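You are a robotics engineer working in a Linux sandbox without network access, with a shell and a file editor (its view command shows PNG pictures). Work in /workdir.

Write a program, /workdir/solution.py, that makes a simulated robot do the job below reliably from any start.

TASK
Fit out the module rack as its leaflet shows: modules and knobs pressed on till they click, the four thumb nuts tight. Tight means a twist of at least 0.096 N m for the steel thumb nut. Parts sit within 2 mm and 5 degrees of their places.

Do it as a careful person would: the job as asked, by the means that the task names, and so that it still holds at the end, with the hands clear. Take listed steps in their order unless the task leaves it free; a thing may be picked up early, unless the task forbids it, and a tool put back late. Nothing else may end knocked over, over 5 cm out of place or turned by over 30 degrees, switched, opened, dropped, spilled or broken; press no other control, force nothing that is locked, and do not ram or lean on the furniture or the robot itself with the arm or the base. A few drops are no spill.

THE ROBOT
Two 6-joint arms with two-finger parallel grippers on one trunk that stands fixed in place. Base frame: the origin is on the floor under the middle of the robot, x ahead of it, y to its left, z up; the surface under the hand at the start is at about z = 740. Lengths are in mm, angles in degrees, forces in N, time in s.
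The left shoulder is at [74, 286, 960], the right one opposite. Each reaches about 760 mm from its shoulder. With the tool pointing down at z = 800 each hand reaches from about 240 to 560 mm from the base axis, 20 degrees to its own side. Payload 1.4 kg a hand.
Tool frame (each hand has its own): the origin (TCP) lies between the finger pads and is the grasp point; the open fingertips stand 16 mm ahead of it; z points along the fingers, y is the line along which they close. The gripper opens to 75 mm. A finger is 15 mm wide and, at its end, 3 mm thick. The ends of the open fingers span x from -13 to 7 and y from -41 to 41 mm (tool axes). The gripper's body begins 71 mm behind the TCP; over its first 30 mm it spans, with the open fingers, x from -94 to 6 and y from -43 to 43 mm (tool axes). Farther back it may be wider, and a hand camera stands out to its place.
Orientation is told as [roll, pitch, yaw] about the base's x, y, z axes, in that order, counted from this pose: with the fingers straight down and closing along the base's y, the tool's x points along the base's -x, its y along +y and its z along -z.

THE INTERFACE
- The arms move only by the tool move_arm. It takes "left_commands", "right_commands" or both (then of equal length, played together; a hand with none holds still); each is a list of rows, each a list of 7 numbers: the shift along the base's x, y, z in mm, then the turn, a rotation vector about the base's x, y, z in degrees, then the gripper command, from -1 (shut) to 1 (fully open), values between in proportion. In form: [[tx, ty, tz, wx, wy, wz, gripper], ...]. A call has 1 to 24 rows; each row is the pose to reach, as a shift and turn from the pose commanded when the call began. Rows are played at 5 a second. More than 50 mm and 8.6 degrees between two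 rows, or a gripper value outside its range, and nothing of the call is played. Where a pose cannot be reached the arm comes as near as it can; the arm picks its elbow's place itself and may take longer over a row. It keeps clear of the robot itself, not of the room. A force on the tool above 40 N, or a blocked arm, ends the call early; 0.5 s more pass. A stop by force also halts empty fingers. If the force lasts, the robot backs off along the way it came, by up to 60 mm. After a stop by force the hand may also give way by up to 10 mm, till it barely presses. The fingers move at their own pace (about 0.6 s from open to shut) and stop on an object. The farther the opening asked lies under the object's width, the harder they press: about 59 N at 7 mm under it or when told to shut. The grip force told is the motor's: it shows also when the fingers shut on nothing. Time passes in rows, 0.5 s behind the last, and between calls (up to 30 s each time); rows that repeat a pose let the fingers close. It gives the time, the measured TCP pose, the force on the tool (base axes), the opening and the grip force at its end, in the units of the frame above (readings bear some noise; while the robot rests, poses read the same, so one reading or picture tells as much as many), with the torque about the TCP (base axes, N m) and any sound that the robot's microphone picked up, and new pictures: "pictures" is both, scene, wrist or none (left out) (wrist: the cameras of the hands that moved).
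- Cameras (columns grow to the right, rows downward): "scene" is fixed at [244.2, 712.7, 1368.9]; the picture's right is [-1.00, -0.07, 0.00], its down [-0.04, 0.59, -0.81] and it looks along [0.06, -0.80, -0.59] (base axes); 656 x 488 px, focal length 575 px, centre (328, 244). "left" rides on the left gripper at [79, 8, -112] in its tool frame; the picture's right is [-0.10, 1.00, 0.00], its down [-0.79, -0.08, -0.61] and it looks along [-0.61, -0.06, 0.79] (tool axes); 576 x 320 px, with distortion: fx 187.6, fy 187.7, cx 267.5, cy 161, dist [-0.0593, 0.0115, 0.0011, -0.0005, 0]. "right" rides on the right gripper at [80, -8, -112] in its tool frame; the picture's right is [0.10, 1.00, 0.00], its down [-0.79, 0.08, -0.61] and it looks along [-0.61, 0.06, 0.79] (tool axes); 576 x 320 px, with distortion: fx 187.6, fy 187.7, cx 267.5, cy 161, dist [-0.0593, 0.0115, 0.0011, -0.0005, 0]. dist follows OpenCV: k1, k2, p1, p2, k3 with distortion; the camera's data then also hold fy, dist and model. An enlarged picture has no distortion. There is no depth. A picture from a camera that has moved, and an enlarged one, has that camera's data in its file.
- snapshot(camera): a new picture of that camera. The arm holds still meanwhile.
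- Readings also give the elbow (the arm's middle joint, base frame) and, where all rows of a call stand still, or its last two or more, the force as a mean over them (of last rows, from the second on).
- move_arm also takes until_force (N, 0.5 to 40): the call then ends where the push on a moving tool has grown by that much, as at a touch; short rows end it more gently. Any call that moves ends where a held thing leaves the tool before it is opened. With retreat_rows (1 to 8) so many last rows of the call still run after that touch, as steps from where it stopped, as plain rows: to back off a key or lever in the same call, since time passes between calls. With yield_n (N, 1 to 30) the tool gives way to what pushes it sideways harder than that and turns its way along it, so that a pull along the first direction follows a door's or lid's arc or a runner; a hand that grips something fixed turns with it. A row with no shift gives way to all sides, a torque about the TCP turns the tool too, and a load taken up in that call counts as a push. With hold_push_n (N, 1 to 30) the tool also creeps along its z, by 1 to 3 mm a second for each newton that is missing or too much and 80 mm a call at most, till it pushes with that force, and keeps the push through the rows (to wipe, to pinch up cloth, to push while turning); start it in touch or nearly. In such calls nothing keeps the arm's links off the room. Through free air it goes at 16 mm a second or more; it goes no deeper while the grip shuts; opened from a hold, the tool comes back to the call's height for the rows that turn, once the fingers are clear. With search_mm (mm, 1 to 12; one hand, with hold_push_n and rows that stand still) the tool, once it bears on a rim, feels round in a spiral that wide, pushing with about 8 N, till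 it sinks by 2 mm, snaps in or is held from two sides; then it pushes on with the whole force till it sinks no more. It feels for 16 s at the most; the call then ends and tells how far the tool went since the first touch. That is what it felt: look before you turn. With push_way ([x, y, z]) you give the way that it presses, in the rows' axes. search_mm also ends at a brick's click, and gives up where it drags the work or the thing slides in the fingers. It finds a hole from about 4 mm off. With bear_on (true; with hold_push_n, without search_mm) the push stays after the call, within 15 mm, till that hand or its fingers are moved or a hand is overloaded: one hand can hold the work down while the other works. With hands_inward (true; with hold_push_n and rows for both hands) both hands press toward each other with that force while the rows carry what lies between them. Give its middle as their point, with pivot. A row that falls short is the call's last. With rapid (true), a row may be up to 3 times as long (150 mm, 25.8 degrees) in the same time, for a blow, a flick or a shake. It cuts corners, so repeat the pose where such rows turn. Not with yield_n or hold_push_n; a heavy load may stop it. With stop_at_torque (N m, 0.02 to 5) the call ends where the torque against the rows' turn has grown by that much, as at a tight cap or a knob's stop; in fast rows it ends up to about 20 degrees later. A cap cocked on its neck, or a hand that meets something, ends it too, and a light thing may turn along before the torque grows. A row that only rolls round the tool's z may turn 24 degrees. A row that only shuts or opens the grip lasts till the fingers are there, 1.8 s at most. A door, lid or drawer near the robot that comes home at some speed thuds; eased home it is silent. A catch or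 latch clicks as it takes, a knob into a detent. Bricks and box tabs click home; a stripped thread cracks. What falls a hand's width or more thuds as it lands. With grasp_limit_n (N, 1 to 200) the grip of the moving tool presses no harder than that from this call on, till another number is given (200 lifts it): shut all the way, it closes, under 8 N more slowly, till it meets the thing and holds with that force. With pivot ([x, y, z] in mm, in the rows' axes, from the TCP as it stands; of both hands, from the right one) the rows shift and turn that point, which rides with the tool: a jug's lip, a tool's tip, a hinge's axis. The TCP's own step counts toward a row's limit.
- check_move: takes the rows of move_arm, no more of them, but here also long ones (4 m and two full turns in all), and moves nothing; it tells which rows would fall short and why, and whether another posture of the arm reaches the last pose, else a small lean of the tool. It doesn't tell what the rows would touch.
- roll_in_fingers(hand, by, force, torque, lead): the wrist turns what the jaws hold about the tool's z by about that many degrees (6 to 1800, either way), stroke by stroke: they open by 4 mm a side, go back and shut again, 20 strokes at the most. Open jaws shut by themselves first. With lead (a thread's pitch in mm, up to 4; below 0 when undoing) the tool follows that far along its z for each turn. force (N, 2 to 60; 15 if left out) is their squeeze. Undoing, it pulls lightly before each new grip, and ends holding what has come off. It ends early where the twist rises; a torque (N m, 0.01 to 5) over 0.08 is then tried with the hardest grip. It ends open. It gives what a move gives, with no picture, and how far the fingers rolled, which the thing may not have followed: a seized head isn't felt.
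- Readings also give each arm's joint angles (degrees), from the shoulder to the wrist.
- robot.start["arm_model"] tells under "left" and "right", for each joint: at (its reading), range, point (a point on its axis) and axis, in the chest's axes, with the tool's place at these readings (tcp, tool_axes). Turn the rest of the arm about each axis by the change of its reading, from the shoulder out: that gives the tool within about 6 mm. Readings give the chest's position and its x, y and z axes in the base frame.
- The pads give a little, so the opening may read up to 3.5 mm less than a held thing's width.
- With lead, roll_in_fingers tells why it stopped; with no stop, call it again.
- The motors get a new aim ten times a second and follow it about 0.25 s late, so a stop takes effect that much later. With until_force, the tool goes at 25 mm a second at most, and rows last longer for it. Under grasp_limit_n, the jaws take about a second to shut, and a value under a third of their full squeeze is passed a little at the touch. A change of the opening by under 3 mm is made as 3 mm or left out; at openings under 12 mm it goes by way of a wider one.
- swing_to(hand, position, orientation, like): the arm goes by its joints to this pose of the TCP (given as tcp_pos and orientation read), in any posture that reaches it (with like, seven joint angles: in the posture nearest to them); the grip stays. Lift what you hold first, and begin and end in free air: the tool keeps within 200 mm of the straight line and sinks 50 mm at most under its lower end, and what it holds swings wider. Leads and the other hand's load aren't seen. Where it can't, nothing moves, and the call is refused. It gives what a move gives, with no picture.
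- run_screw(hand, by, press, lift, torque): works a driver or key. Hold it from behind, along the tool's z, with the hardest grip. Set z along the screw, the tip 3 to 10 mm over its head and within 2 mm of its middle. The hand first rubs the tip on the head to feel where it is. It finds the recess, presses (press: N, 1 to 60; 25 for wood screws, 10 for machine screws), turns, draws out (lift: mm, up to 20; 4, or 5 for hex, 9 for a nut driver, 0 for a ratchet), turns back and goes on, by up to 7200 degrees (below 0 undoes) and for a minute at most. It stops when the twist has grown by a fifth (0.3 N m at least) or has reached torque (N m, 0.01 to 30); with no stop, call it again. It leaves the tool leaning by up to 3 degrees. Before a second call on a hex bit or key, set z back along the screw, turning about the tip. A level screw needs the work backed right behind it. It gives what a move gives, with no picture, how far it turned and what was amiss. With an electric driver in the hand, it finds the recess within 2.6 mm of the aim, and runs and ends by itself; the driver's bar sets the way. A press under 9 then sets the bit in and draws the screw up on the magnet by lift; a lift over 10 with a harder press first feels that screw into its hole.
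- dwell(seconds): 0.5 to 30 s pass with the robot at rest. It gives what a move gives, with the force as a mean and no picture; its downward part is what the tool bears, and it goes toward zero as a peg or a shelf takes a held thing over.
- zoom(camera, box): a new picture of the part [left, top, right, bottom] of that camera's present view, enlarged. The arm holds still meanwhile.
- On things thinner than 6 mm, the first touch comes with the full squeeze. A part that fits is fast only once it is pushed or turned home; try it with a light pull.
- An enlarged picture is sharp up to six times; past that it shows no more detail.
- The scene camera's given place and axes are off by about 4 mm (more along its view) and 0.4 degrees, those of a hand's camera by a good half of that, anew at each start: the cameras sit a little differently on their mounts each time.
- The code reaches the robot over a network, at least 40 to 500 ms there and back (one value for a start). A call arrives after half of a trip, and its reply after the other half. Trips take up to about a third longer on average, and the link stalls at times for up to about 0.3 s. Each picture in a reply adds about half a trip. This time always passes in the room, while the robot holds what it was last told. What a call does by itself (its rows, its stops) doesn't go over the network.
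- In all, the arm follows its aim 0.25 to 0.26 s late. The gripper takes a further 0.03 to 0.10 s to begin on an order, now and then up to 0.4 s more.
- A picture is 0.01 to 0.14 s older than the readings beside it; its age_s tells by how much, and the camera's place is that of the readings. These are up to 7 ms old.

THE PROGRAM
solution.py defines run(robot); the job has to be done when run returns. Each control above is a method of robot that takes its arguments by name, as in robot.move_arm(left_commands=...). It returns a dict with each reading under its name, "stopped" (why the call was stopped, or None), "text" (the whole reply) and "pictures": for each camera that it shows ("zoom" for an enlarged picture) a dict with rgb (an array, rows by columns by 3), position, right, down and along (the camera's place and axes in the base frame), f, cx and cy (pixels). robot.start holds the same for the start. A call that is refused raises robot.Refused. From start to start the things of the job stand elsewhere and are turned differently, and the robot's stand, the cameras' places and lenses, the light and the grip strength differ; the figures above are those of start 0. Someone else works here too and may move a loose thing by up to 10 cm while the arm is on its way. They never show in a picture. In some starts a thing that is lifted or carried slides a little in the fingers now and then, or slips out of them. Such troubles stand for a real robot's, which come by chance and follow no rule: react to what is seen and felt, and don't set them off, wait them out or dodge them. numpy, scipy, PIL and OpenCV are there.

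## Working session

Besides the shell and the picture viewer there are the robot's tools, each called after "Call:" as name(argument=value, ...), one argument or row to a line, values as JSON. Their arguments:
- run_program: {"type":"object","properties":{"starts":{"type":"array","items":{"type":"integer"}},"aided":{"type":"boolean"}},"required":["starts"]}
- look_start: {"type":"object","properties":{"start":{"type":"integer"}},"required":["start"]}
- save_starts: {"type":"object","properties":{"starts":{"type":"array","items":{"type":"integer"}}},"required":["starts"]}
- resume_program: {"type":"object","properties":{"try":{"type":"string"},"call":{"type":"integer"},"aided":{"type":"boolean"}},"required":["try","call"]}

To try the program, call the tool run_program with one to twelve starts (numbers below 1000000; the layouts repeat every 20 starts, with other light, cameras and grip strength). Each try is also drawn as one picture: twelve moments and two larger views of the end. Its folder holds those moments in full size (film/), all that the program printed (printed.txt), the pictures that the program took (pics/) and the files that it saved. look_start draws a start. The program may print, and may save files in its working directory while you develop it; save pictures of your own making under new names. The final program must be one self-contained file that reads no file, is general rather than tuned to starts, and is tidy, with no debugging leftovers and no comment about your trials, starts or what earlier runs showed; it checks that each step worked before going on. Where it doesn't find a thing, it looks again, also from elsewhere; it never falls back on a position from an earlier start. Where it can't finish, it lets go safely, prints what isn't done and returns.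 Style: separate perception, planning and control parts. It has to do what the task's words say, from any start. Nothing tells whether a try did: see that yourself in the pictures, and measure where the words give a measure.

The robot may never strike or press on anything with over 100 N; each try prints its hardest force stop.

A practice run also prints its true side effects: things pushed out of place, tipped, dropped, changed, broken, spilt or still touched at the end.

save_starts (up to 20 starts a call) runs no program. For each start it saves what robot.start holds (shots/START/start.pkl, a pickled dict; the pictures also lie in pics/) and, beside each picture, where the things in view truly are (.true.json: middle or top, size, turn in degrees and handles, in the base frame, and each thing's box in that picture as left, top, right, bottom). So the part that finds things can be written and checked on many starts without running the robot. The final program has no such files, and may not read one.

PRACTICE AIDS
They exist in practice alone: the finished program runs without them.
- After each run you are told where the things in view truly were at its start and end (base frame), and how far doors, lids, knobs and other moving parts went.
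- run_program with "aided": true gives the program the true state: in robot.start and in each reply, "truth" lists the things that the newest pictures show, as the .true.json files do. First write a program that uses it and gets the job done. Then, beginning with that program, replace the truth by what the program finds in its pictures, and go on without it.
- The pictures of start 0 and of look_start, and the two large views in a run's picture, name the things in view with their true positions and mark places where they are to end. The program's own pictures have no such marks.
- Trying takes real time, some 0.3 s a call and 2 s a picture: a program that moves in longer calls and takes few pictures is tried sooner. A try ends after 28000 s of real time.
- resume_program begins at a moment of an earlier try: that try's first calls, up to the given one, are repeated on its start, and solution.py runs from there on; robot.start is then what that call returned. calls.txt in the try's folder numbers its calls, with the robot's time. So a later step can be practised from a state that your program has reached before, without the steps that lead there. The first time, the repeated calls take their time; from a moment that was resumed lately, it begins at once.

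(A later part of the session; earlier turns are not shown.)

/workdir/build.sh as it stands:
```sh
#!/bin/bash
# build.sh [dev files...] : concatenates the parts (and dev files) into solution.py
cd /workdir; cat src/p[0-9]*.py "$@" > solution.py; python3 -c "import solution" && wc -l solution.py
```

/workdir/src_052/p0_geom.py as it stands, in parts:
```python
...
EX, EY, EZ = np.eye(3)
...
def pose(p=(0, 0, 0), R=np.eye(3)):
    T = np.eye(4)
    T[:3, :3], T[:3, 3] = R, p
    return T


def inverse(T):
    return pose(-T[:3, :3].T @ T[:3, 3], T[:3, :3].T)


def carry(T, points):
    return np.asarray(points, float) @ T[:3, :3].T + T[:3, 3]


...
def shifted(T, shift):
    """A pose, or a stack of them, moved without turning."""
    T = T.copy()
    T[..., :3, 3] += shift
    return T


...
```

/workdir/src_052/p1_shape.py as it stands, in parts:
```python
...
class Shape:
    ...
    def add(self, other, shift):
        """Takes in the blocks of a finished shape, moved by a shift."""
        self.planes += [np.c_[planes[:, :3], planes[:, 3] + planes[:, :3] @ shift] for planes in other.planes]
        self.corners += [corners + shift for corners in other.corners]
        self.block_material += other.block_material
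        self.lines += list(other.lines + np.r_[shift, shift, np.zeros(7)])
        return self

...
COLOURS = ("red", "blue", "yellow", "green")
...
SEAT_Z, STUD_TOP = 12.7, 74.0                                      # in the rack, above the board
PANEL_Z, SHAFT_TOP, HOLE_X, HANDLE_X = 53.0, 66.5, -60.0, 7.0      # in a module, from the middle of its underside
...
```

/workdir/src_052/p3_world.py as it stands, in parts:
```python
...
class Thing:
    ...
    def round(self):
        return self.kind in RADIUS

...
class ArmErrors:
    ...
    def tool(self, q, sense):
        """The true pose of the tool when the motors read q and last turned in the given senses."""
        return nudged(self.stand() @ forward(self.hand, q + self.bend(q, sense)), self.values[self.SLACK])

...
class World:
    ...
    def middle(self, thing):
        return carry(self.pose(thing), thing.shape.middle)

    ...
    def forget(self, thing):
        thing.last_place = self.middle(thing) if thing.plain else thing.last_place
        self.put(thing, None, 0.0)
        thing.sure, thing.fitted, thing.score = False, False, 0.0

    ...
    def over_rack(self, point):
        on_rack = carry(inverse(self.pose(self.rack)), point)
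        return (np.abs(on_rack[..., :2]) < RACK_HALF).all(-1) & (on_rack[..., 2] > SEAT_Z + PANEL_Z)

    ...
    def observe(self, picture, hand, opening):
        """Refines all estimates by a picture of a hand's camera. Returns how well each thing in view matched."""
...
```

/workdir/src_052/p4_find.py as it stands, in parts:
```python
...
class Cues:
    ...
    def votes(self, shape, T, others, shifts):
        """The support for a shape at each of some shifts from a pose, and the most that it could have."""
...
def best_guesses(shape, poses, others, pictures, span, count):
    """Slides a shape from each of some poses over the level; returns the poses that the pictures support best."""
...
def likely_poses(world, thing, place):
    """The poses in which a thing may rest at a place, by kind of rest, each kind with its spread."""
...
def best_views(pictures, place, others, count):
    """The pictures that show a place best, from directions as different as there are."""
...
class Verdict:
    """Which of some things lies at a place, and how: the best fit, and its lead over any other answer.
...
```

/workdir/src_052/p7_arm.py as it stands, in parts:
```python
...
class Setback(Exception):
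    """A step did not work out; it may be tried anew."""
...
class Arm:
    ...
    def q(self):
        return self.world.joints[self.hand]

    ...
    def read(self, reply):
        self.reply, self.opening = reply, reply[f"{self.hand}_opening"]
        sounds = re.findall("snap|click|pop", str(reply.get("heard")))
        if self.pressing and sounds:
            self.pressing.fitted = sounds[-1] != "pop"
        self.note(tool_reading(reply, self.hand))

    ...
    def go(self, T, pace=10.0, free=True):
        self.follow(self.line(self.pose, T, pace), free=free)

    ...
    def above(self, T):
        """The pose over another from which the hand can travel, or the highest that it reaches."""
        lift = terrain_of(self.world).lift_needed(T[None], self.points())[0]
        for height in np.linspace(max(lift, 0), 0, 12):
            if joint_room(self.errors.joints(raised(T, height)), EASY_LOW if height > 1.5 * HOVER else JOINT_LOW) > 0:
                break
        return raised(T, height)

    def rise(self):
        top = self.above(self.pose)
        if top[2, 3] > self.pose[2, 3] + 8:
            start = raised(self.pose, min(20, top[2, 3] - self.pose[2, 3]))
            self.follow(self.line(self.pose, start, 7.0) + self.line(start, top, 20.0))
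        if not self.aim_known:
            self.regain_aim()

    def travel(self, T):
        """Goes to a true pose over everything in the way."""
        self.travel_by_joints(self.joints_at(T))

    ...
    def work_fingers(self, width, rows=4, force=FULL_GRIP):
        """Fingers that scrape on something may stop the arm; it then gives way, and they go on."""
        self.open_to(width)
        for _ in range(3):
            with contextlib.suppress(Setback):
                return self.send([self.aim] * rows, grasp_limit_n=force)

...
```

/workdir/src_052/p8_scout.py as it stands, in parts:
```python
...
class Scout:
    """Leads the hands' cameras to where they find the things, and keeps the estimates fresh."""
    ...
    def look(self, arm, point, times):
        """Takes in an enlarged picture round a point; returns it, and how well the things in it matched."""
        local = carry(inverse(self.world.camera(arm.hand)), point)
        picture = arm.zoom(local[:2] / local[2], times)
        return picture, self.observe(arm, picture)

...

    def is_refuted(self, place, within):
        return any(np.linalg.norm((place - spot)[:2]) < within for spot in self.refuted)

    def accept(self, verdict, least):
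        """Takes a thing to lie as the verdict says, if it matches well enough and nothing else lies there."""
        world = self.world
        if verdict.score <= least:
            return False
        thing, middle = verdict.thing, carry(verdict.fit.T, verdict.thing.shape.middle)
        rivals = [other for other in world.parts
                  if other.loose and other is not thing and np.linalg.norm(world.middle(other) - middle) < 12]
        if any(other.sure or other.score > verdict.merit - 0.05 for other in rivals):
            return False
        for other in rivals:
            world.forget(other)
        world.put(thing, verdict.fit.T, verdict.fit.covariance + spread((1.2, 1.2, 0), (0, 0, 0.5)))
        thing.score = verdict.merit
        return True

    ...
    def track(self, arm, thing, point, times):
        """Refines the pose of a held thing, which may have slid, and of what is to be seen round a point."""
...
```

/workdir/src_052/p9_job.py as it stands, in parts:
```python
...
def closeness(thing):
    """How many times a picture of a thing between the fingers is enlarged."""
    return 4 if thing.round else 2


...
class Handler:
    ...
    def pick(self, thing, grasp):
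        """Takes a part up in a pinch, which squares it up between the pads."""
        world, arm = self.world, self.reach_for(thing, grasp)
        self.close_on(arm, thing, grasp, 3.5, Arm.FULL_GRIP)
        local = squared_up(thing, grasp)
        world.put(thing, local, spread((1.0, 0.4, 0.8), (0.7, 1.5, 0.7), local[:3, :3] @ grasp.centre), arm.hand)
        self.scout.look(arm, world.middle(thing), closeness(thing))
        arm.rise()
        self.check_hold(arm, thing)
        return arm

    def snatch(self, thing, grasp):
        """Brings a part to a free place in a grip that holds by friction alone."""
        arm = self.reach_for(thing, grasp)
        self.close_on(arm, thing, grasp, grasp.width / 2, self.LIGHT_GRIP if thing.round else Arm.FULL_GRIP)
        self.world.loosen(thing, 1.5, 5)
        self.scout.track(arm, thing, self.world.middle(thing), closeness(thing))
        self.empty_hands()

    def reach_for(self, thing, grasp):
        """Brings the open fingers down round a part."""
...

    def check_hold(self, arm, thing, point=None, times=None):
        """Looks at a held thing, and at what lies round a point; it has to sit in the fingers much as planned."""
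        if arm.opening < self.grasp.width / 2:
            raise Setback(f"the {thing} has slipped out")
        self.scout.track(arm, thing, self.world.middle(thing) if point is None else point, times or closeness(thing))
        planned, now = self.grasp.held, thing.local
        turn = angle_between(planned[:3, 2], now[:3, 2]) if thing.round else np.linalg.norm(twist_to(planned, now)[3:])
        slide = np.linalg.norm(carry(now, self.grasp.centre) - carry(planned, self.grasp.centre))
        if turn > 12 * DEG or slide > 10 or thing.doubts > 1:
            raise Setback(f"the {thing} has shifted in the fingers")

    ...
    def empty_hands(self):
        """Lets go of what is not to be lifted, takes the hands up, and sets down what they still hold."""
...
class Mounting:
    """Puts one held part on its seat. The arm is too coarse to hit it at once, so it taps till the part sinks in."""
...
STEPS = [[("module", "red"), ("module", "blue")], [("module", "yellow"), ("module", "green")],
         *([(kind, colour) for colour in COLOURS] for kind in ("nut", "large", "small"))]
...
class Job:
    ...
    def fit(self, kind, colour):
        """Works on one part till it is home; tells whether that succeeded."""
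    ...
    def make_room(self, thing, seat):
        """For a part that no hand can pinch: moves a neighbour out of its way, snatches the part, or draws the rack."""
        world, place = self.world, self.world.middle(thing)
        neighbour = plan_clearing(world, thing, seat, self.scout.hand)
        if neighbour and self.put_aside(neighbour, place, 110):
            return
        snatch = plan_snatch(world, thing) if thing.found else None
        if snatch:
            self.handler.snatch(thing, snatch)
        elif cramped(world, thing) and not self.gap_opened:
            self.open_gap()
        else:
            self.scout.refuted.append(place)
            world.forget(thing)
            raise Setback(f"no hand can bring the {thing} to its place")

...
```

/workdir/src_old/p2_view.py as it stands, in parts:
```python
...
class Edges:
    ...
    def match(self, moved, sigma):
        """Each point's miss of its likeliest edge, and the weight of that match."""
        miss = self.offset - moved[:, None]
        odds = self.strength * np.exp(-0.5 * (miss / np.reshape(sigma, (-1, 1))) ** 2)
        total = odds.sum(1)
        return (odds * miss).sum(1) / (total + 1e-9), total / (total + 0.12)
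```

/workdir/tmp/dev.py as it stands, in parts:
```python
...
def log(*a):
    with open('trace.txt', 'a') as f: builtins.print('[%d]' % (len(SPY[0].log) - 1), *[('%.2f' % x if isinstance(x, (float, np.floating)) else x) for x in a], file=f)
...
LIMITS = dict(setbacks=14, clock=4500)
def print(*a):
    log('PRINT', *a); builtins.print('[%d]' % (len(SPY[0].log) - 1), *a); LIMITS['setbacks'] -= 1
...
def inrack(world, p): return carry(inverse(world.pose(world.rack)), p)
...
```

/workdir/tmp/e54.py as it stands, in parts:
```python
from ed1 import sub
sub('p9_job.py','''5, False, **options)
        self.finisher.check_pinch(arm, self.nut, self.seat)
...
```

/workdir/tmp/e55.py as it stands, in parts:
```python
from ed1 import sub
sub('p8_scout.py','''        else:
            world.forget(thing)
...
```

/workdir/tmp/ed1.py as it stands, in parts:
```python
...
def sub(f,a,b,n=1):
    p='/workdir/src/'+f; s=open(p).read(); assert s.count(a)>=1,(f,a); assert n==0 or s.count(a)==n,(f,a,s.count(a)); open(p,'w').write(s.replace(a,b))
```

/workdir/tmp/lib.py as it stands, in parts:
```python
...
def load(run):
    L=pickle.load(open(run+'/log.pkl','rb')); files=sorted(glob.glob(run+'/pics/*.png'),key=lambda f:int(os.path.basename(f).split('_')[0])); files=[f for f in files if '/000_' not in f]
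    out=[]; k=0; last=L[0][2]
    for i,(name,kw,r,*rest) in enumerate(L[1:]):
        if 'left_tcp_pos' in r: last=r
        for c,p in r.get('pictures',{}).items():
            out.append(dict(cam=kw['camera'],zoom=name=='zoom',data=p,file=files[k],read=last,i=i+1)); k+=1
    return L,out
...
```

View /workdir/tmp/m1.png

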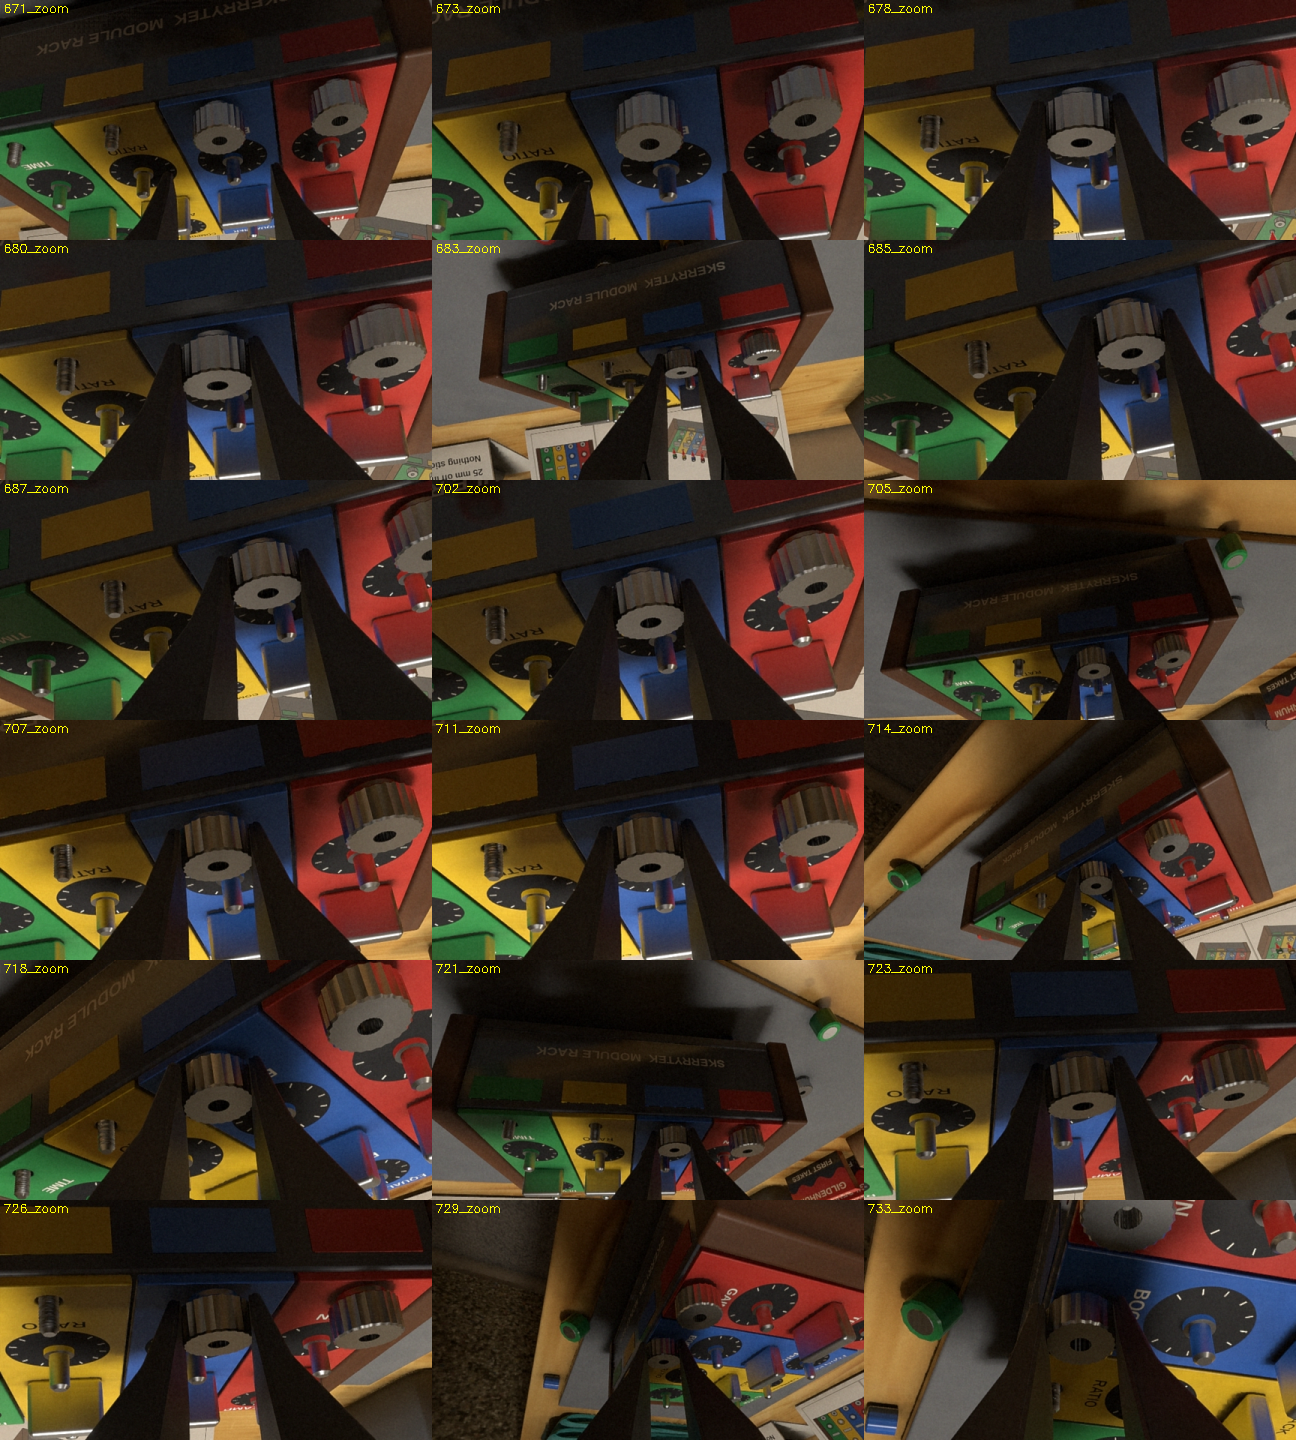

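```bash
cd /workdir && P=runs/052_start504/pics; python3 tmp/mm.py tmp/m1.png 4 0.56 $(for n in $(ls $P | grep png | awk -F_ '$1>=590 && $1<=669'); do echo $P/$n; done | tail -24); sed -n '/^class Verdict/,/^def unexplained/p' src/p4_find.py; sed -n '/^def best_guesses/,/^def find_rack/p' src/p4_find.py; grep -n "^def \|^class " src/p4_find.py
```

```text
class Verdict:
    """Which of some things lies at a place, and how: the best fit, and its lead over any other answer.

    Given a list of hints, that is of earlier poses, a module may also lean or lie on other things.
    """

    def __init__(self, world, things, place, pictures, span, hints=None):
        others, fits = world.solids(but=things), []
        self.views = best_views(pictures, place, others, 3)
        for thing in things if self.views else []:
            for poses, prior in likely_poses(world, thing, place):
                guesses = best_guesses(thing.shape, poses, others, self.views, span, min(4, len(poses)))
                fits += [(Fit(thing.shape, T, prior, others, self.views), thing) for T in guesses]
        fits = [(fit, thing) for fit, thing in fits if supported(world, fit.shape, fit.T)]
        flat = max((fit.score for fit, _ in fits), default=0.0)
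        if hints is not None and not things[0].round and flat < 0.7:
            fits += [(fit, things[0]) for fit in leaning_fits(world, things[0], place, others, self.views, hints)
                     if fit.score > flat + 0.08]
        fits.sort(key=lambda entry: -entry[0].score)
        self.score = self.lead = 0.0
        if fits:
            self.fit, self.thing = fits[0]
            rivals = [fit.score for fit, thing in fits
                      if thing is not self.thing or not same_rest(thing, fit.T, self.fit.T)]
            self.score = self.fit.score
            self.lead = self.score - max(rivals, default=0.0)
        self.merit = self.score + min(self.lead, 0.15)


def unexplained(world, picture, materials=MATERIALS):
def best_guesses(shape, poses, others, pictures, span, count):
    """Slides a shape from each of some poses over the level; returns the poses that the pictures support best."""
    grain = np.clip(shape.radius / 18, 0.9, 4.5)
    middles = np.array([carry(T, shape.middle) for T in poses])
    extent = np.linalg.norm(middles - middles.mean(0), axis=1).max() + shape.radius + 1.4 * span
    parts = [picture.around(middles.mean(0), extent, grain) for picture in pictures]
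    cues, shifts, guesses = [Cues(part) for part in parts if part], level_shifts(span, 1.3 * grain), []
    for T in poses if cues else []:
        support, due = (sum(column) for column in zip(*(cue.votes(shape, T, others, shifts) for cue in cues)))
        guesses.append((support.max() / (due + 15), shifted(T, shifts[support.argmax()])))
    return [T for _, T in sorted(guesses, key=lambda guess: -guess[0])[:count]]


class Fit:
    """A shape's pose, refined from a guess by its edges in some pictures, and how well these match."""

    CAMERA_SLOP = 0.8       # how far the pictures may disagree about a place

    def __init__(self, shape, guess, prior, others, pictures):
        self.shape, self.T = shape, guess
        stiffness = np.eye(6 + 3 * len(pictures)) / self.CAMERA_SLOP ** 2
        stiffness[:6, :6] = np.linalg.inv(prior)
        offsets, slop = np.zeros((len(pictures), 3)), np.clip(shape.radius / 7, 2.5, 10)
        for reach_mm in (slop, slop / 2.5):
            middle, views = carry(self.T, shape.middle), []
            for k, picture in enumerate(pictures):
                part = picture.around(middle, shape.radius + reach_mm, max(0.25, reach_mm / 8))
                if part:
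                    reach = max(3, reach_mm * part.f / np.linalg.norm(middle - part.eye))
                    edges = Edges(part, [(shape, shifted(self.T, offsets[k])), part.hand, *others], [0], pitch=6)
                    views += [(k, edges.search(reach), reach, edges.noise())] if len(edges.pixels) else []
            for share in np.linspace(1, 0, 5):
                H, pull = stiffness, stiffness @ np.r_[twist_to(self.T, guess), -offsets.ravel()]
                for k, edges, reach, noise in views:
                    sigma = 0.9 * (reach / 2) ** share
                    miss, weight, rate = edges.compare([shifted(self.T, offsets[k])], sigma)
                    weight = weight / (noise * sigma / 0.9) ** 2
                    rate = np.hstack([rate, np.kron(np.arange(len(pictures)) == k, rate[:, :3])])
                    H, pull = H + rate.T @ (rate * weight[:, None]), pull + rate.T @ (weight * miss)
                step = np.linalg.solve(H, pull)
                self.T, offsets = nudged(self.T, step[:6]), offsets + step[6:].reshape(-1, 3)
        self.covariance = np.linalg.inv(H)[:6, :6]
        matched = sum(edges.compare([shifted(self.T, offsets[k])], 0.9)[1] @ edges.trust for k, edges, _, _ in views)
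        self.score = matched / (8 + sum(edges.trust.sum() for _, edges, _, _ in views))


def find_rack(world, picture, near=None):
7:class Cues:
33:def best_guesses(shape, poses, others, pictures, span, count):
46:class Fit:
79:def find_rack(world, picture, near=None):
96:def find_held(world, thing, picture):
113:def resting(shape, R, middle, floor):
118:def likely_poses(world, thing, place):
138:class Cover:
177:def leaning_fits(world, module, place, others, pictures, hints):
195:def best_views(pictures, place, others, count):
214:def same_rest(thing, A, B):
220:def supported(world, shape, T):
225:class Verdict:
254:def unexplained(world, picture, materials=MATERIALS):
271:def pixel_areas(points):
275:def module_spot(world, picture, colour):
288:def outline_strengths(image, free, grain):
300:def small_spots(world, picture):
```

View /workdir/tmp/m1.png

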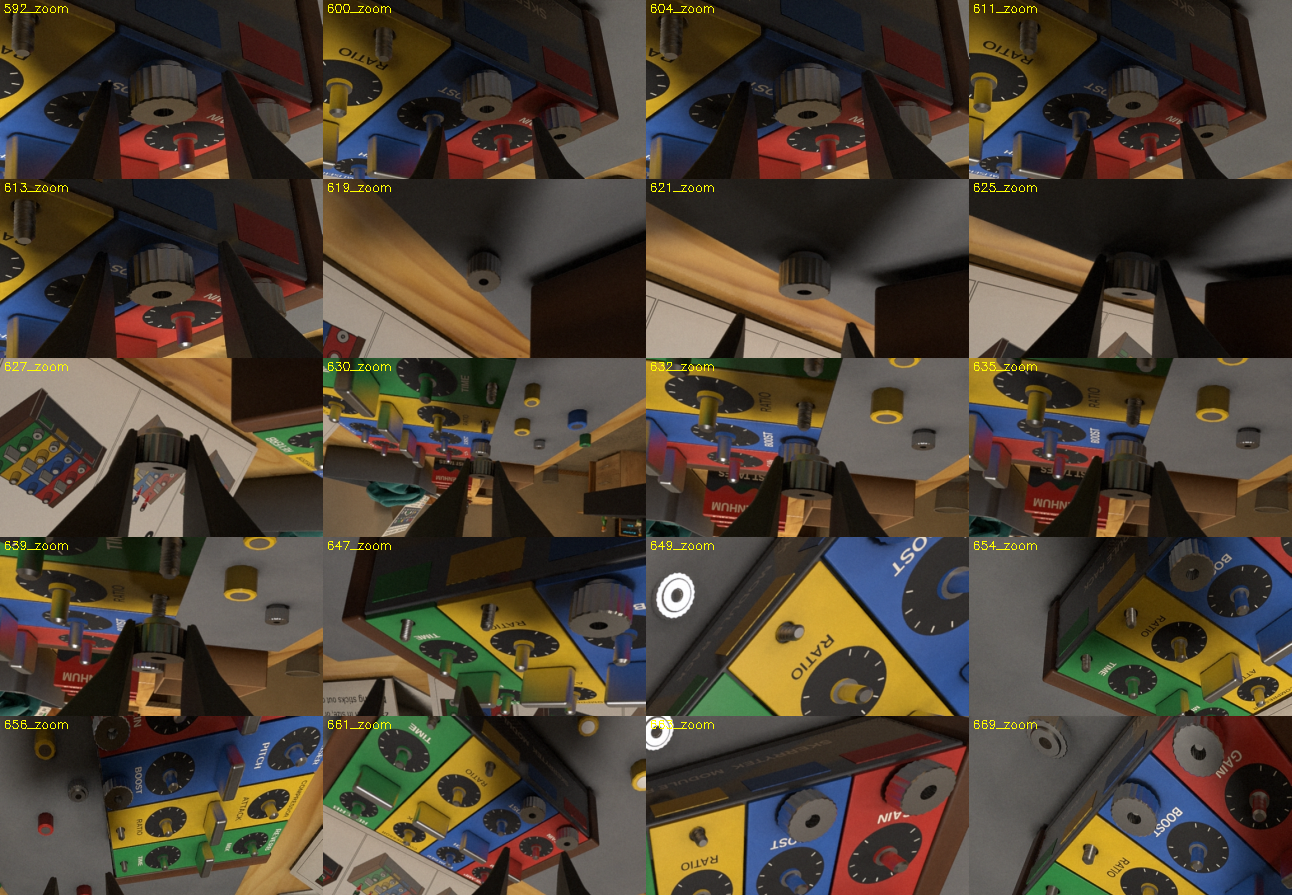

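```bash
cd /workdir && sed -n 7,32p src/p4_find.py; sed -n 113,136p src/p4_find.py; cat tmp/drop.py tmp/panel.py; grep -n "FIT nut\|FIT large" runs/051_start489/trace.txt
```

```text
class Cues:
    """Maps of how well each pixel of a picture suits an edge in each of eight directions, and each material."""

    def __init__(self, picture):
        self.picture, image = picture, picture.image
        gx, gy = (cv2.Sobel(image, cv2.CV_32F, *order, scale=0.25) for order in ((1, 0), (0, 1)))
        xx, xy, yy = (gx * gx).sum(2), (gx * gy).sum(2), (gy * gy).sum(2)
        steps = np.sqrt(np.abs(np.dstack([c * c * xx + 2 * c * s * xy + s * s * yy for c, s in
                                          ((np.cos(a), np.sin(a)) for a in np.arange(8) * np.pi / 8)])))
        along = (steps / (steps.max(2, keepdims=True) + 1e-6)) ** 4
        self.edge = cv2.GaussianBlur(along * edge_contrast(steps, image.mean(2, keepdims=True)), (0, 0), 0.7)
        self.odds = 0.1 + 0.9 * material_odds(image)

    def votes(self, shape, T, others, shifts):
        """The support for a shape at each of some shifts from a pose, and the most that it could have."""
        picture = self.picture
        edges = Edges(picture, [(shape, T), picture.hand, *others], [0], pitch=4)
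        pixels = picture.project(edges.points([T]) + shifts[:, None])[0]
        heading = np.round(np.arctan2(edges.normal[:, 1], edges.normal[:, 0]) * 8 / np.pi).astype(int) % 8
        support = picture.holds(pixels) * edges.trust
        for side, cue, channel in ((0, self.edge, heading), (-2, self.odds, edges.before), (2, self.odds, edges.after)):
            spot = np.clip(np.round(pixels + side * edges.normal).astype(int), 0, picture.size - 1)
            support = support * cue[spot[..., 1], spot[..., 0], channel]
        return support.sum(1), edges.trust.sum()


def resting(shape, R, middle, floor):
    """The pose of a shape that is turned by R and rests on a level, with its middle over a point."""
    return pose((*(middle - R @ shape.middle)[:2], floor - (shape.skin @ R[2]).min()), R)


def likely_poses(world, thing, place):
    """The poses in which a thing may rest at a place, by kind of rest, each kind with its spread."""
    floors = np.unique(world.floor(place + level_shifts(17, 17)))

    def poses(turns, yaws):
        return [resting(thing.shape, rots(2, yaw) @ R, place, floor) for floor in levels for R in turns
                for yaw in np.linspace(0, 2 * np.pi, yaws, endpoint=False)]

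    if thing.kind == "module":
        levels = [BOARD_Z]
        return [(poses([np.eye(3)], 36), spread((8, 8, 0.3), (0.3, 0.3, 8))),
                (poses(rots(0, [LYING_MODULE, -LYING_MODULE]), 36), spread((8, 8, 1.5), (2, 2, 8), 30 * EZ))]
    levels, flat = floors, spread((3, 3, 0.3), (0.5, 0.5, 15))
    kinds = [(poses([np.eye(3)], 1), flat), (poses([rots(0, np.pi)], 1), flat), (poses([rots(0, np.pi / 2)], 16), flat)]
    if len(floors) > 1:
        levels = [TABLE_Z]
        kinds.append((poses(rots(0, np.array([35, 145]) * DEG), 4), spread((3, 3, 1.5), 8)))
    return kinds


# ---- drop practice ----
def _drops(job):
    world, scout, handler = job.world, job.scout, job.handler
    rng = np.random.default_rng(int(abs(world.joints['left'][0]) * 1e4))
    scout.prepare(job.scene); scout.take_stock()
    for k, colour in enumerate(COLOURS):
        try:
            handler.empty_hands()
            thing = scout.locate([world.modules[colour]]); seat = seat_of(world, thing, colour)
            move = Planner(world, thing, seat, scout.hand).next_move()
            if not move: continue
            arm = handler.pick(thing, move.grasp)
            for _ in range(60):
                if k % 2: spot = carry(world.pose(world.rack), rng.uniform([-100, -125, 0], [30, 125, 0]))
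                else: spot = world.middle(rng.choice([t for t in world.parts if t.loose and t.round])) + rng.uniform(-25, 25, 3)
                if (world.floor(spot + level_shifts(45, 45)) < BOARD_Z).any(): continue
                T = shifted(arm.pose, (spot - world.middle(thing)) * [1, 1, 0]); T = arm.above(T)
                if joint_room(arm.errors.joints(T)) > 3 * DEG: break
            else: T = arm.pose
            arm.travel(T); arm.work_fingers(arm.opening + 25)
            log('DROPPED', thing, inrack(world, world.middle(thing))); scout.note_fall(thing)
            for _ in range(5):
                try:
                    handler.empty_hands()
                    thing = scout.locate([thing]); up = world.pose(thing)[2, :3]
                    log('REFOUND', thing, inrack(world, world.middle(thing)), up.round(2), thing.score)
                    if max(r.turn[2] @ up for r in rests(thing)) > np.cos(3 * DEG) and world.middle(thing)[2] < BOARD_Z + 40: log('FLAT'); break
                    move = Planner(world, thing, seat, scout.hand).next_move()
                    if move and move.final: handler.set_down(handler.pick(thing, move.grasp), thing, Planner(world, thing, None, move.grasp.hand).aside([move.grasp]).target)
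                    else: job.advance(thing, seat)
                except Setback as s: print('Setback', s)
        except Setback as s: print('Setback', s)
Job.carry_out = _drops

# ---- practice: parts that land on the panels ----
STEPS[2:] = [[("nut", "red")], [("large", "blue"), ("large", "red")], [("small", "yellow"), ("small", "green")], [("nut", "green")]]
_DONE = set(); _mount = Mounting.carry_out
def _spoilt(mo):
    arm, thing, entry = mo.arm, mo.thing, mo.seat.entry
    key = (thing.kind, round(mo.seat.local[1, 3]) if thing.kind == "nut" else thing.colour)
    if thing.kind == "module" or key in _DONE: return _mount(mo)
    _DONE.add(key)
    if (thing.kind == "nut" and key[1] > 0) or key in (("large", "red"), ("small", "green")):
        _mount(mo); _FORCE.append(thing); return
    arm.travel(arm.above(mo.tool(entry))); mo.look(2)
    arm.go(mo.tool(entry + 3, {"large": (0, 17), "small": (-3, 13), "nut": (6, 12)}[thing.kind])); log('LET GO beside')
    mo.world.put(thing, shifted(mo.local, 2 * EZ), spread((0.3, 0.3, 1.5), 0.2), mo.seat.base)
    arm.work_fingers(arm.opening + RELEASE[True])
Mounting.carry_out = _spoilt
_FORCE = []; _inspect = Finisher.inspect
def _doubted(f, arm, thing, seat):
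    _inspect(f, arm, thing, seat)
    if _FORCE:
        _FORCE.clear(); fitted = thing.fitted; f.scout.recheck(thing, seat); thing.fitted = fitted
Finisher.inspect = _doubted
_IN = []
wrap(Scout, 'recheck', lambda *a: _IN.clear(), lambda *a: _IN.append(1))
wrap(Fit, '__init__', lambda r, m, cpu, fit, shape, guess, *a: _IN and log('      refit', fit.score, (fit.T - guess)[:3, 3]))
LIMITS['clock'] = 5000
375:[328] FIT nut red True 779.20 cpu 6.40
470:[424] FIT nut blue True 1013.50 cpu 7.07
569:[523] FIT nut yellow True 1252.80 cpu 8.07
670:[628] FIT nut green True 1505.50 cpu 6.91
699:[656] FIT large red True 1562.10 cpu 2.90
730:[685] FIT large blue True 1615.40 cpu 4.44
769:[717] FIT large yellow True 1676.90 cpu 6.93
807:[752] FIT large green True 1746.50 cpu 6.16
```

```bash
cd /workdir/tmp && python3 - <<'E'
from ed1 import sub
sub('p4_find.py', '''def best_guesses(shape, poses, others, pictures, span, count):
    """Slides a shape from each of some poses over the level; returns the poses that the pictures support best."""
''', '''def best_guesses(shape, poses, others, pictures, span, count, taken=()):
    """Slides a shape from each of some poses over the level, off the places taken; returns the best supported poses."""
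''')
sub('p4_find.py', '''    for T in poses if cues else []:
        support, due = (sum(column) for column in zip(*(cue.votes(shape, T, others, shifts) for cue in cues)))
''', '''    for T, middle in zip(poses, middles) if cues else []:
        support, due = (sum(column) for column in zip(*(cue.votes(shape, T, others, shifts) for cue in cues)))
        for place in taken:
            support *= np.linalg.norm(middle + shifts - place, axis=1) > SAME_PLACE
''')
sub('p4_find.py', '''        self.views = best_views(pictures, place, others, 3)
        for thing in things if self.views else []:
            for poses, prior in likely_poses(world, thing, place):
                guesses = best_guesses(thing.shape, poses, others, self.views, span, min(4, len(poses)))
''', '''        seated = [world.middle(part) for part in world.parts if part.found and not part.loose and part not in things]
        self.views = best_views(pictures, place, others, 3)
        for thing in things if self.views else []:
            for poses, prior in likely_poses(world, thing, place):
                guesses = best_guesses(thing.shape, poses, others, self.views, span, min(4, len(poses)), seated)
''')
sub('p4_find.py', '''class Cues:
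''', '''SAME_PLACE = 12.0       # the middles of two parts never lie nearer to each other


class Cues:
''')
sub('p8_scout.py', '''                  if other.loose and other is not thing and np.linalg.norm(world.middle(other) - middle) < 12]
        if any(other.sure or other.score > verdict.merit - 0.05 for other in rivals):''', '''                  if other.found and other is not thing and np.linalg.norm(world.middle(other) - middle) < SAME_PLACE]
        if any(other.sure or not other.loose or other.score > verdict.merit - 0.05 for other in rivals):''')
sub('p8_scout.py', '''    def is_refuted(self, place, within):''', '''    def refute(self, thing):
        self.refuted.append(self.world.middle(thing))
        self.world.forget(thing)

    def is_refuted(self, place, within):''')
sub('p9_job.py', '''            self.scout.refuted.append(place)
            world.forget(thing)
''', '''            self.scout.refute(thing)
''')
sub('p9_job.py', '''        self.scout.look(arm, world.middle(thing), closeness(thing))
        arm.rise()
        self.check_hold(arm, thing)''', '''        self.scout.look(arm, world.middle(thing), closeness(thing))
        self.lift(arm, thing)
        self.check_hold(arm, thing)''')
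sub('p9_job.py', '''        self.scout.track(arm, thing, self.world.middle(thing), closeness(thing))
        self.empty_hands()
''', '''        self.scout.track(arm, thing, self.world.middle(thing), closeness(thing))
        self.lift(arm, thing)
        self.empty_hands()
''')
sub('p9_job.py', '''    def check_hold(self, arm, thing, point=None, times=None):''', '''    def lift(self, arm, thing):
        """Takes the hand up. What holds it back is not the loose part that it was taken for, and is let go."""
        start, top = arm.pose, arm.above(arm.pose)
        arm.rise()
        if (top - arm.pose)[2, 3] > 13:
            arm.go(start, free=False)
            arm.work_fingers(self.grasp.opening)
            self.scout.refute(thing)
            raise Setback(f"the {thing} does not come away")

    def check_hold(self, arm, thing, point=None, times=None):''')
E
cd /workdir; sed -n 1,12p src/p4_find.py; python3 - <<'E'
import glob, re, numpy as np
z=[]
for f in glob.glob('runs/05[01]_start*/trace.txt'):
    for l in open(f):
        m=re.match(r'\[\d+\]\s+go \[(.*)\]',l)
        if m: z.append((float(m.group(1).split()[2]),f,l[:70]))
z.sort(); print(len(z)); [print(v) for v in z[:6]]
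E
```

```text
# ======================================================================================================
# Perception: finding and recognising things
# ======================================================================================================

SAME_PLACE = 12.0       # the middles of two parts never lie nearer to each other


class Cues:
    """Maps of how well each pixel of a picture suits an edge in each of eight directions, and each material."""

4165
(-19.4, 'runs/051_start482/trace.txt', '[839]    go [ -6.2  -7.  -19.4  -2.9   2.7  -0.1]\n')
(-15.0, 'runs/050_start405/trace.txt', '[143]    go [ -0.4  -0.4 -15.   -1.    1.6   0.2]\n')
(-13.5, 'runs/050_start405/trace.txt', '[138]    go [ -3.   -1.6 -13.5  -1.    1.8   0.2]\n')
(-12.8, 'runs/050_start410/trace.txt', '[272]    go [ -2.    1.6 -12.8   0.4   0.8   0.1]\n')
(-11.3, 'runs/050_start454/trace.txt', '[116]    go [ -5.1  -0.9 -11.3  -0.8   1.2   0.5]\n')
(-10.8, 'runs/050_start405/trace.txt', '[146]    go [ -2.3  -0.4 -10.8  -0.8   1.3   0.1]\n')
```

```bash
cd /workdir/tmp && python3 - <<'E'
from ed1 import sub
sub('p9_job.py', '''        """Takes the hand up. What holds it back is not the loose part that it was taken for, and is let go."""
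        start, top = arm.pose, arm.above(arm.pose)
        arm.rise()
        if (top - arm.pose)[2, 3] > 13:
''', '''        """Takes the hand up. A small thing on the rack that holds it back is no loose part, and is let go."""
        start, top = arm.pose, arm.above(arm.pose)
        on_rack = thing.round and self.world.over_rack(self.world.middle(thing))
        arm.rise()
        if on_rack and (top - arm.pose)[2, 3] > 10:
''')
E
cd /workdir; awk -F'[][]' '$2>=828 && $2<=850' runs/051_start482/trace.txt | grep -v "verdict\|NOPLAN" | cut -c1-190; grep -n "def make_room" -A16 src/p9_job.py; awk -F'[][]' '$2>=420 && $2<=426' runs/051_start489/trace.txt | cut -c1-150
```

```text
[828]    go [ 0.8  0.6  0.6  0.2 -0.3 -0.1]
[829]     see r f737 cam [-0.5 -0.2 -0.3 -0.   0.   0. ] rm0.73 bm0.70 ym0.53 ylk0.61 rsk0.74 bsk0.62 held [ 0.1  0.   0.1  0.  -0.2 -0. ]
[830]    go [-0.6 -0.5  0.3 -0.3  0.1  0. ]
[831]     see r f738 cam [-0.1  0.1  0.7 -0.  -0.  -0.1] rm0.70 bm0.65 ym0.56 ylk0.49 rsk0.79 bsk0.62 held [-0.  -0.  -0.   0.1 -0.1 -0.1]
[832]    dip [ 2.6 -0.2 -4.   0.5 -0.4 -0.1] gap [0.1 2.3 7.8] F[ 1.2 -0.7  2.4] Mz 0.04 op 14.9
[833]    press (3.0,) [-0.5  1.3  2.3  0.2 -0.2 -0.2] gap [-0.4  1.3  5.3] F[-0.3 -0.3  3.3] Mz 0.01 op 14.9
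[834]    press (14, 0.0) [ 0.8  2.7  1.   0.4 -0.4 -0.2] gap [1.  2.8 1.2] F[ 0.6  1.3 -0.1] Mz -0.09 op 14.9
[835]    press (20, 0.0) [ 0.9  2.6  1.   0.7 -0.4 -0. ] gap [1.  2.8 1.1] F[-2.4 -1.3  0.6] Mz -0.06 op 14.9
[836]     ! {'stopped': 'stopped in row 12 (right hand): the arm was blocked; the commanded pose is now the measured one'}
[837]     see r f740 cam [ 0.9 -0.1  0.3  0.4 -0.1 -0. ] rm0.72 bm0.79 ym0.67 gm0.79 ylk0.39 glk0.14 rsk0.63 held [ 0.  -0.  -0.   0.1  0.  -0.1]
[837]     find_held 0.28 [-1.  -3.6 10.3  7.1 -8.6 -0.1]
[838]    fingers F[-4.2 -4.3  1.5] Mz -0.01 op 23.8 moved [-1.6 -1.7  0.9]
[838]  MOUNTED blue small knob False 1880.70
[839]    go [ -6.2  -7.  -19.4  -2.9   2.7  -0.1]
[840]     see r f739 cam [-0.3 -0.  -0.7 -0.3  0.  -0. ] rm0.74 bm0.54 ym0.53 gm0.51 ylk0.44 glk0.71 bsk0.63
[840]    height 0.82
[842]  PUSHPLAN blue small knob left yaw-18 tilt12 roll0
[847]     see l f356 cam [ 0.1  0.2  0.6 -0.  -0.  -0.1] R0.74 B0.85 rm0.83 bm0.71 ym0.77 gm0.77 blk0.76 ylk0.74 glk0.62 rsk0.72 bsk0.64
[847]    height 1.22
[848]    go [ 1.9  2.2  0.8  0.  -0.2  0.4]
[849]    go [ 0.3  0.3 -1.7  0.1  0.  -0. ]
[850]     see l f737 cam [ 0.1  0.  -0.3  0.  -0.1  0. ] R0.74 rm0.83 bm0.75 ym0.77 gm0.80 rsk0.72 bsk0.62
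[850]    height 1.37
580:    def make_room(self, thing, seat):
581-        """For a part that no hand can pinch: moves a neighbour out of its way, snatches the part, or draws the rack."""
582-        world, place = self.world, self.world.middle(thing)
583-        neighbour = plan_clearing(world, thing, seat, self.scout.hand)
584-        if neighbour and self.put_aside(neighbour, place, 110):
585-            return
586-        snatch = plan_snatch(world, thing) if thing.found else None
587-        if snatch:
588-            self.handler.snatch(thing, snatch)
589-        elif cramped(world, thing) and not self.gap_opened:
590-            self.open_gap()
591-        else:
592-            self.scout.refute(thing)
593-            raise Setback(f"no hand can bring the {thing} to its place")
594-
595-    def leave(self):
596-        """Lets go of everything, takes the hands away and tells what is not done."""
[421]    go [-0.3  0.2 -0.6 -0.  -0.1  0. ]
[422]     see l f736 cam [-0.1  0.9 -0.4 -0.   0.  -0. ] R0.70 rm0.81 bm0.73 ym0.78 tn0.77 tn0.69
[422]    height 0.23
[423]    go [ 1.5 -0.3  2.1 -0.2 -0.2  0.2]
[423]    TIGHT True
[424]     see l f929 cam [ 0.5  0.2  1.  -0.1  0.   0. ] R0.59 rm0.84 bm0.68 ym0.82 tn0.66 tn0.65
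[424]    height 0.27
[424] FIT nut blue True 1013.50 cpu 7.07
[425]  PLAN thumb nut final cost 2.6/1.1 left w18/34 yaw-78 tilt22 roll-0 -> [-60. -21.  66.] a0 yaw-1 tilt23 roll0 cpu 0
```

```bash
cd /workdir/tmp && python3 - <<'E'
from ed1 import sub
sub('p8_scout.py', '''    def refute(self, thing):
        self.refuted.append(self.world.middle(thing))
''', '''    def refute(self, thing, place):
        self.refuted.append(place)
''')
sub('p9_job.py', '''            self.scout.refute(thing)
            raise Setback(f"no hand''', '''            self.scout.refute(thing, place)
            raise Setback(f"no hand''')
sub('p9_job.py', '''        start, top = arm.pose, arm.above(arm.pose)
        on_rack = thing.round and self.world.over_rack(self.world.middle(thing))
        arm.rise()
        if on_rack and (top - arm.pose)[2, 3] > 10:
''', '''        start, top, place = arm.pose, arm.above(arm.pose), self.world.middle(thing)
        arm.rise()
        if thing.round and self.world.over_rack(place) and (top - arm.pose)[2, 3] > 10:
''')
sub('p9_job.py', '''            self.scout.refute(thing)
''', '''            self.scout.refute(thing, place)
''')
E
cd /workdir; export OPENBLAS_NUM_THREADS=1; time python3 tmp/replay.py src runs/051_start489 422,847 2>&1 | tail -4; ls -t tmp/st_051* | head -3; grep -n "see . f" runs/051_start489/trace.txt | tail -8 | cut -c1-150
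```

```text
saved 422
tmp/st_051_start489_422.pkl
916:[850]     see l f734 cam [ 0.1  0.1  0.1 -0.  -0.1  0. ] B0.79 gsk0.73
919:[853]     see l f739 cam [-0.4  0.1  0.5 -0.  -0.  -0. ] B0.71 gsk0.57 held [-0.7  0.  -0.2 -0.1 -0.1  0. ]
920:[855]     see l f740 cam [ 0.  0. -0. -0.  0.  0.] gsk0.72 held [ 0. -0.  0. -0. -0.  0.]
922:[858]     see l f356 cam [-1.4  0.6  0.4  0.  -0.2 -0.1] R0.84 B0.85 bm0.85 ym0.81 gm0.76 glk0.72 bsk0.77 ysk0.77 gsk0.66 held [-0.3 -0.  -0.1  0.
924:[860]     see l f738 cam [-1.   0.8 -0.2 -0.   0.  -0. ] R0.83 B0.84 ym0.75 gm0.73 ysk0.75 gsk0.61 held [ 0.1 -0.   0.1  0.   0.4 -0. ]
926:[862]     see l f739 cam [-0.6  0.1 -0.7  0.   0.1 -0. ] R0.83 ym0.73 gm0.72 ysk0.67 gsk0.52 held [ 0.   0.  -0.  -0.1  0.2  0. ]
931:[865]     see l f738 cam [ 0.1 -0.   0.7  0.  -0.1  0. ] R0.83 ym0.75 gm0.74 ysk0.74 gsk0.57 held [-0.3 -0.1  0.5  0.1  0.2 -0. ]
940:[872]     see l f734 cam [ 0.1  0.1  0.2 -0.  -0.1  0. ] R0.85 B0.84 ym0.74 gm0.69 ysk0.73 gsk0.69
real	1m58.026s
user	1m57.405s
sys	0m0.288s
```

```bash
cd /workdir; export OPENBLAS_NUM_THREADS=1; cat > tmp/t_seated.py <<'E'
import sys,glob,pickle
for f in sorted(glob.glob(sys.argv[1]+'/p[0-9]*.py')): exec(compile(open(f).read(),f,'exec'))
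w,picture,hand,opening=pickle.load(open('tmp/st_051_start489_422.pkl','rb'))
w.observe(picture,hand,opening)
nut=[n for n in w.nuts if n.loose][0]; w.forget(nut)
scout=Scout(w,{})
for y in (0,64):
    place=carry(w.pose(w.rack),(-35,y,SEAT_Z+PANEL_Z+7))
    v=Verdict(w,[nut],place,[picture],35)
    print(y, round(v.score,2), carry(inverse(w.pose(w.rack)),carry(v.fit.T,nut.shape.middle)).round(1), 'accepted', scout.accept(v,0.5)); w.forget(nut)
E
echo old; python3 tmp/t_seated.py src_052; echo new; python3 tmp/t_seated.py src
```

```text
old
0 0.57 [-60.1  20.9  72. ] accepted True
new
0 0.41 [-25.8  13.2  74.5] accepted False
Traceback (most recent call last):
  File "/workdir/tmp/t_seated.py", line 10, in <module>
    print(y, round(v.score,2), carry(inverse(w.pose(w.rack)),carry(v.fit.T,nut.shape.middle)).round(1), 'accepted', scout.accept(v,0.5)); w.forget(nut)
                                                                   ^^^^^
AttributeError: 'Verdict' object has no attribute 'fit'
Traceback (most recent call last):
  File "/workdir/tmp/t_seated.py", line 10, in <module>
    print(y, round(v.score,2), carry(inverse(w.pose(w.rack)),carry(v.fit.T,nut.shape.middle)).round(1), 'accepted', scout.accept(v,0.5)); w.forget(nut)
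                                                                   ^^^^^
AttributeError: 'Verdict' object has no attribute 'fit'
```

```bash
cd /workdir; cat > tmp/slip.py <<'E'

# ---- practice: parts dropped over the filled rack ----
STEPS[2:] = [[("nut", "red"), ("nut", "blue")], [("large", c) for c in COLOURS[:3]], [("small", c) for c in COLOURS[:3]]]
_DONE = set(); _mount = Mounting.carry_out; _RNG = []
def _spoilt(mo):
    arm, thing, entry = mo.arm, mo.thing, mo.seat.entry
    if not _RNG: _RNG.append(np.random.default_rng(int(abs(arm.q[0]) * 1e6)))
    rng = _RNG[0]
    key = (thing.kind, round(mo.seat.local[1, 3]) if thing.kind == "nut" else thing.colour)
    if thing.kind == "module" or key in _DONE or key in (("nut", 63), ("large", "red"), ("large", "blue")): return _mount(mo)
    _DONE.add(key)
    if thing.kind != "nut" and rng.uniform() < 0.2: return _mount(mo)
    arm.travel(arm.above(mo.tool(entry))); mo.look(2)
    if rng.uniform() < 0.5: arm.go(mo.tool(entry + rng.uniform(3, 14), rng.uniform(-3, 3, 2)))
    else: arm.go(arm.above(mo.tool(entry, rng.uniform(-30, 30, 2))))
    log('DROPPED', thing, inrack(mo.world, mo.world.middle(thing)))
    arm.work_fingers(arm.opening + 9); arm.go(shifted(arm.pose, 10 * EZ)); arm.work_fingers(0.0)
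    raise Setback(f"practice drop of the {thing}")
Mounting.carry_out = _spoilt
LIMITS['clock'] = 4200
E
./build.sh tmp/dev.py tmp/slip.py
```

```text
3244 solution.py
```

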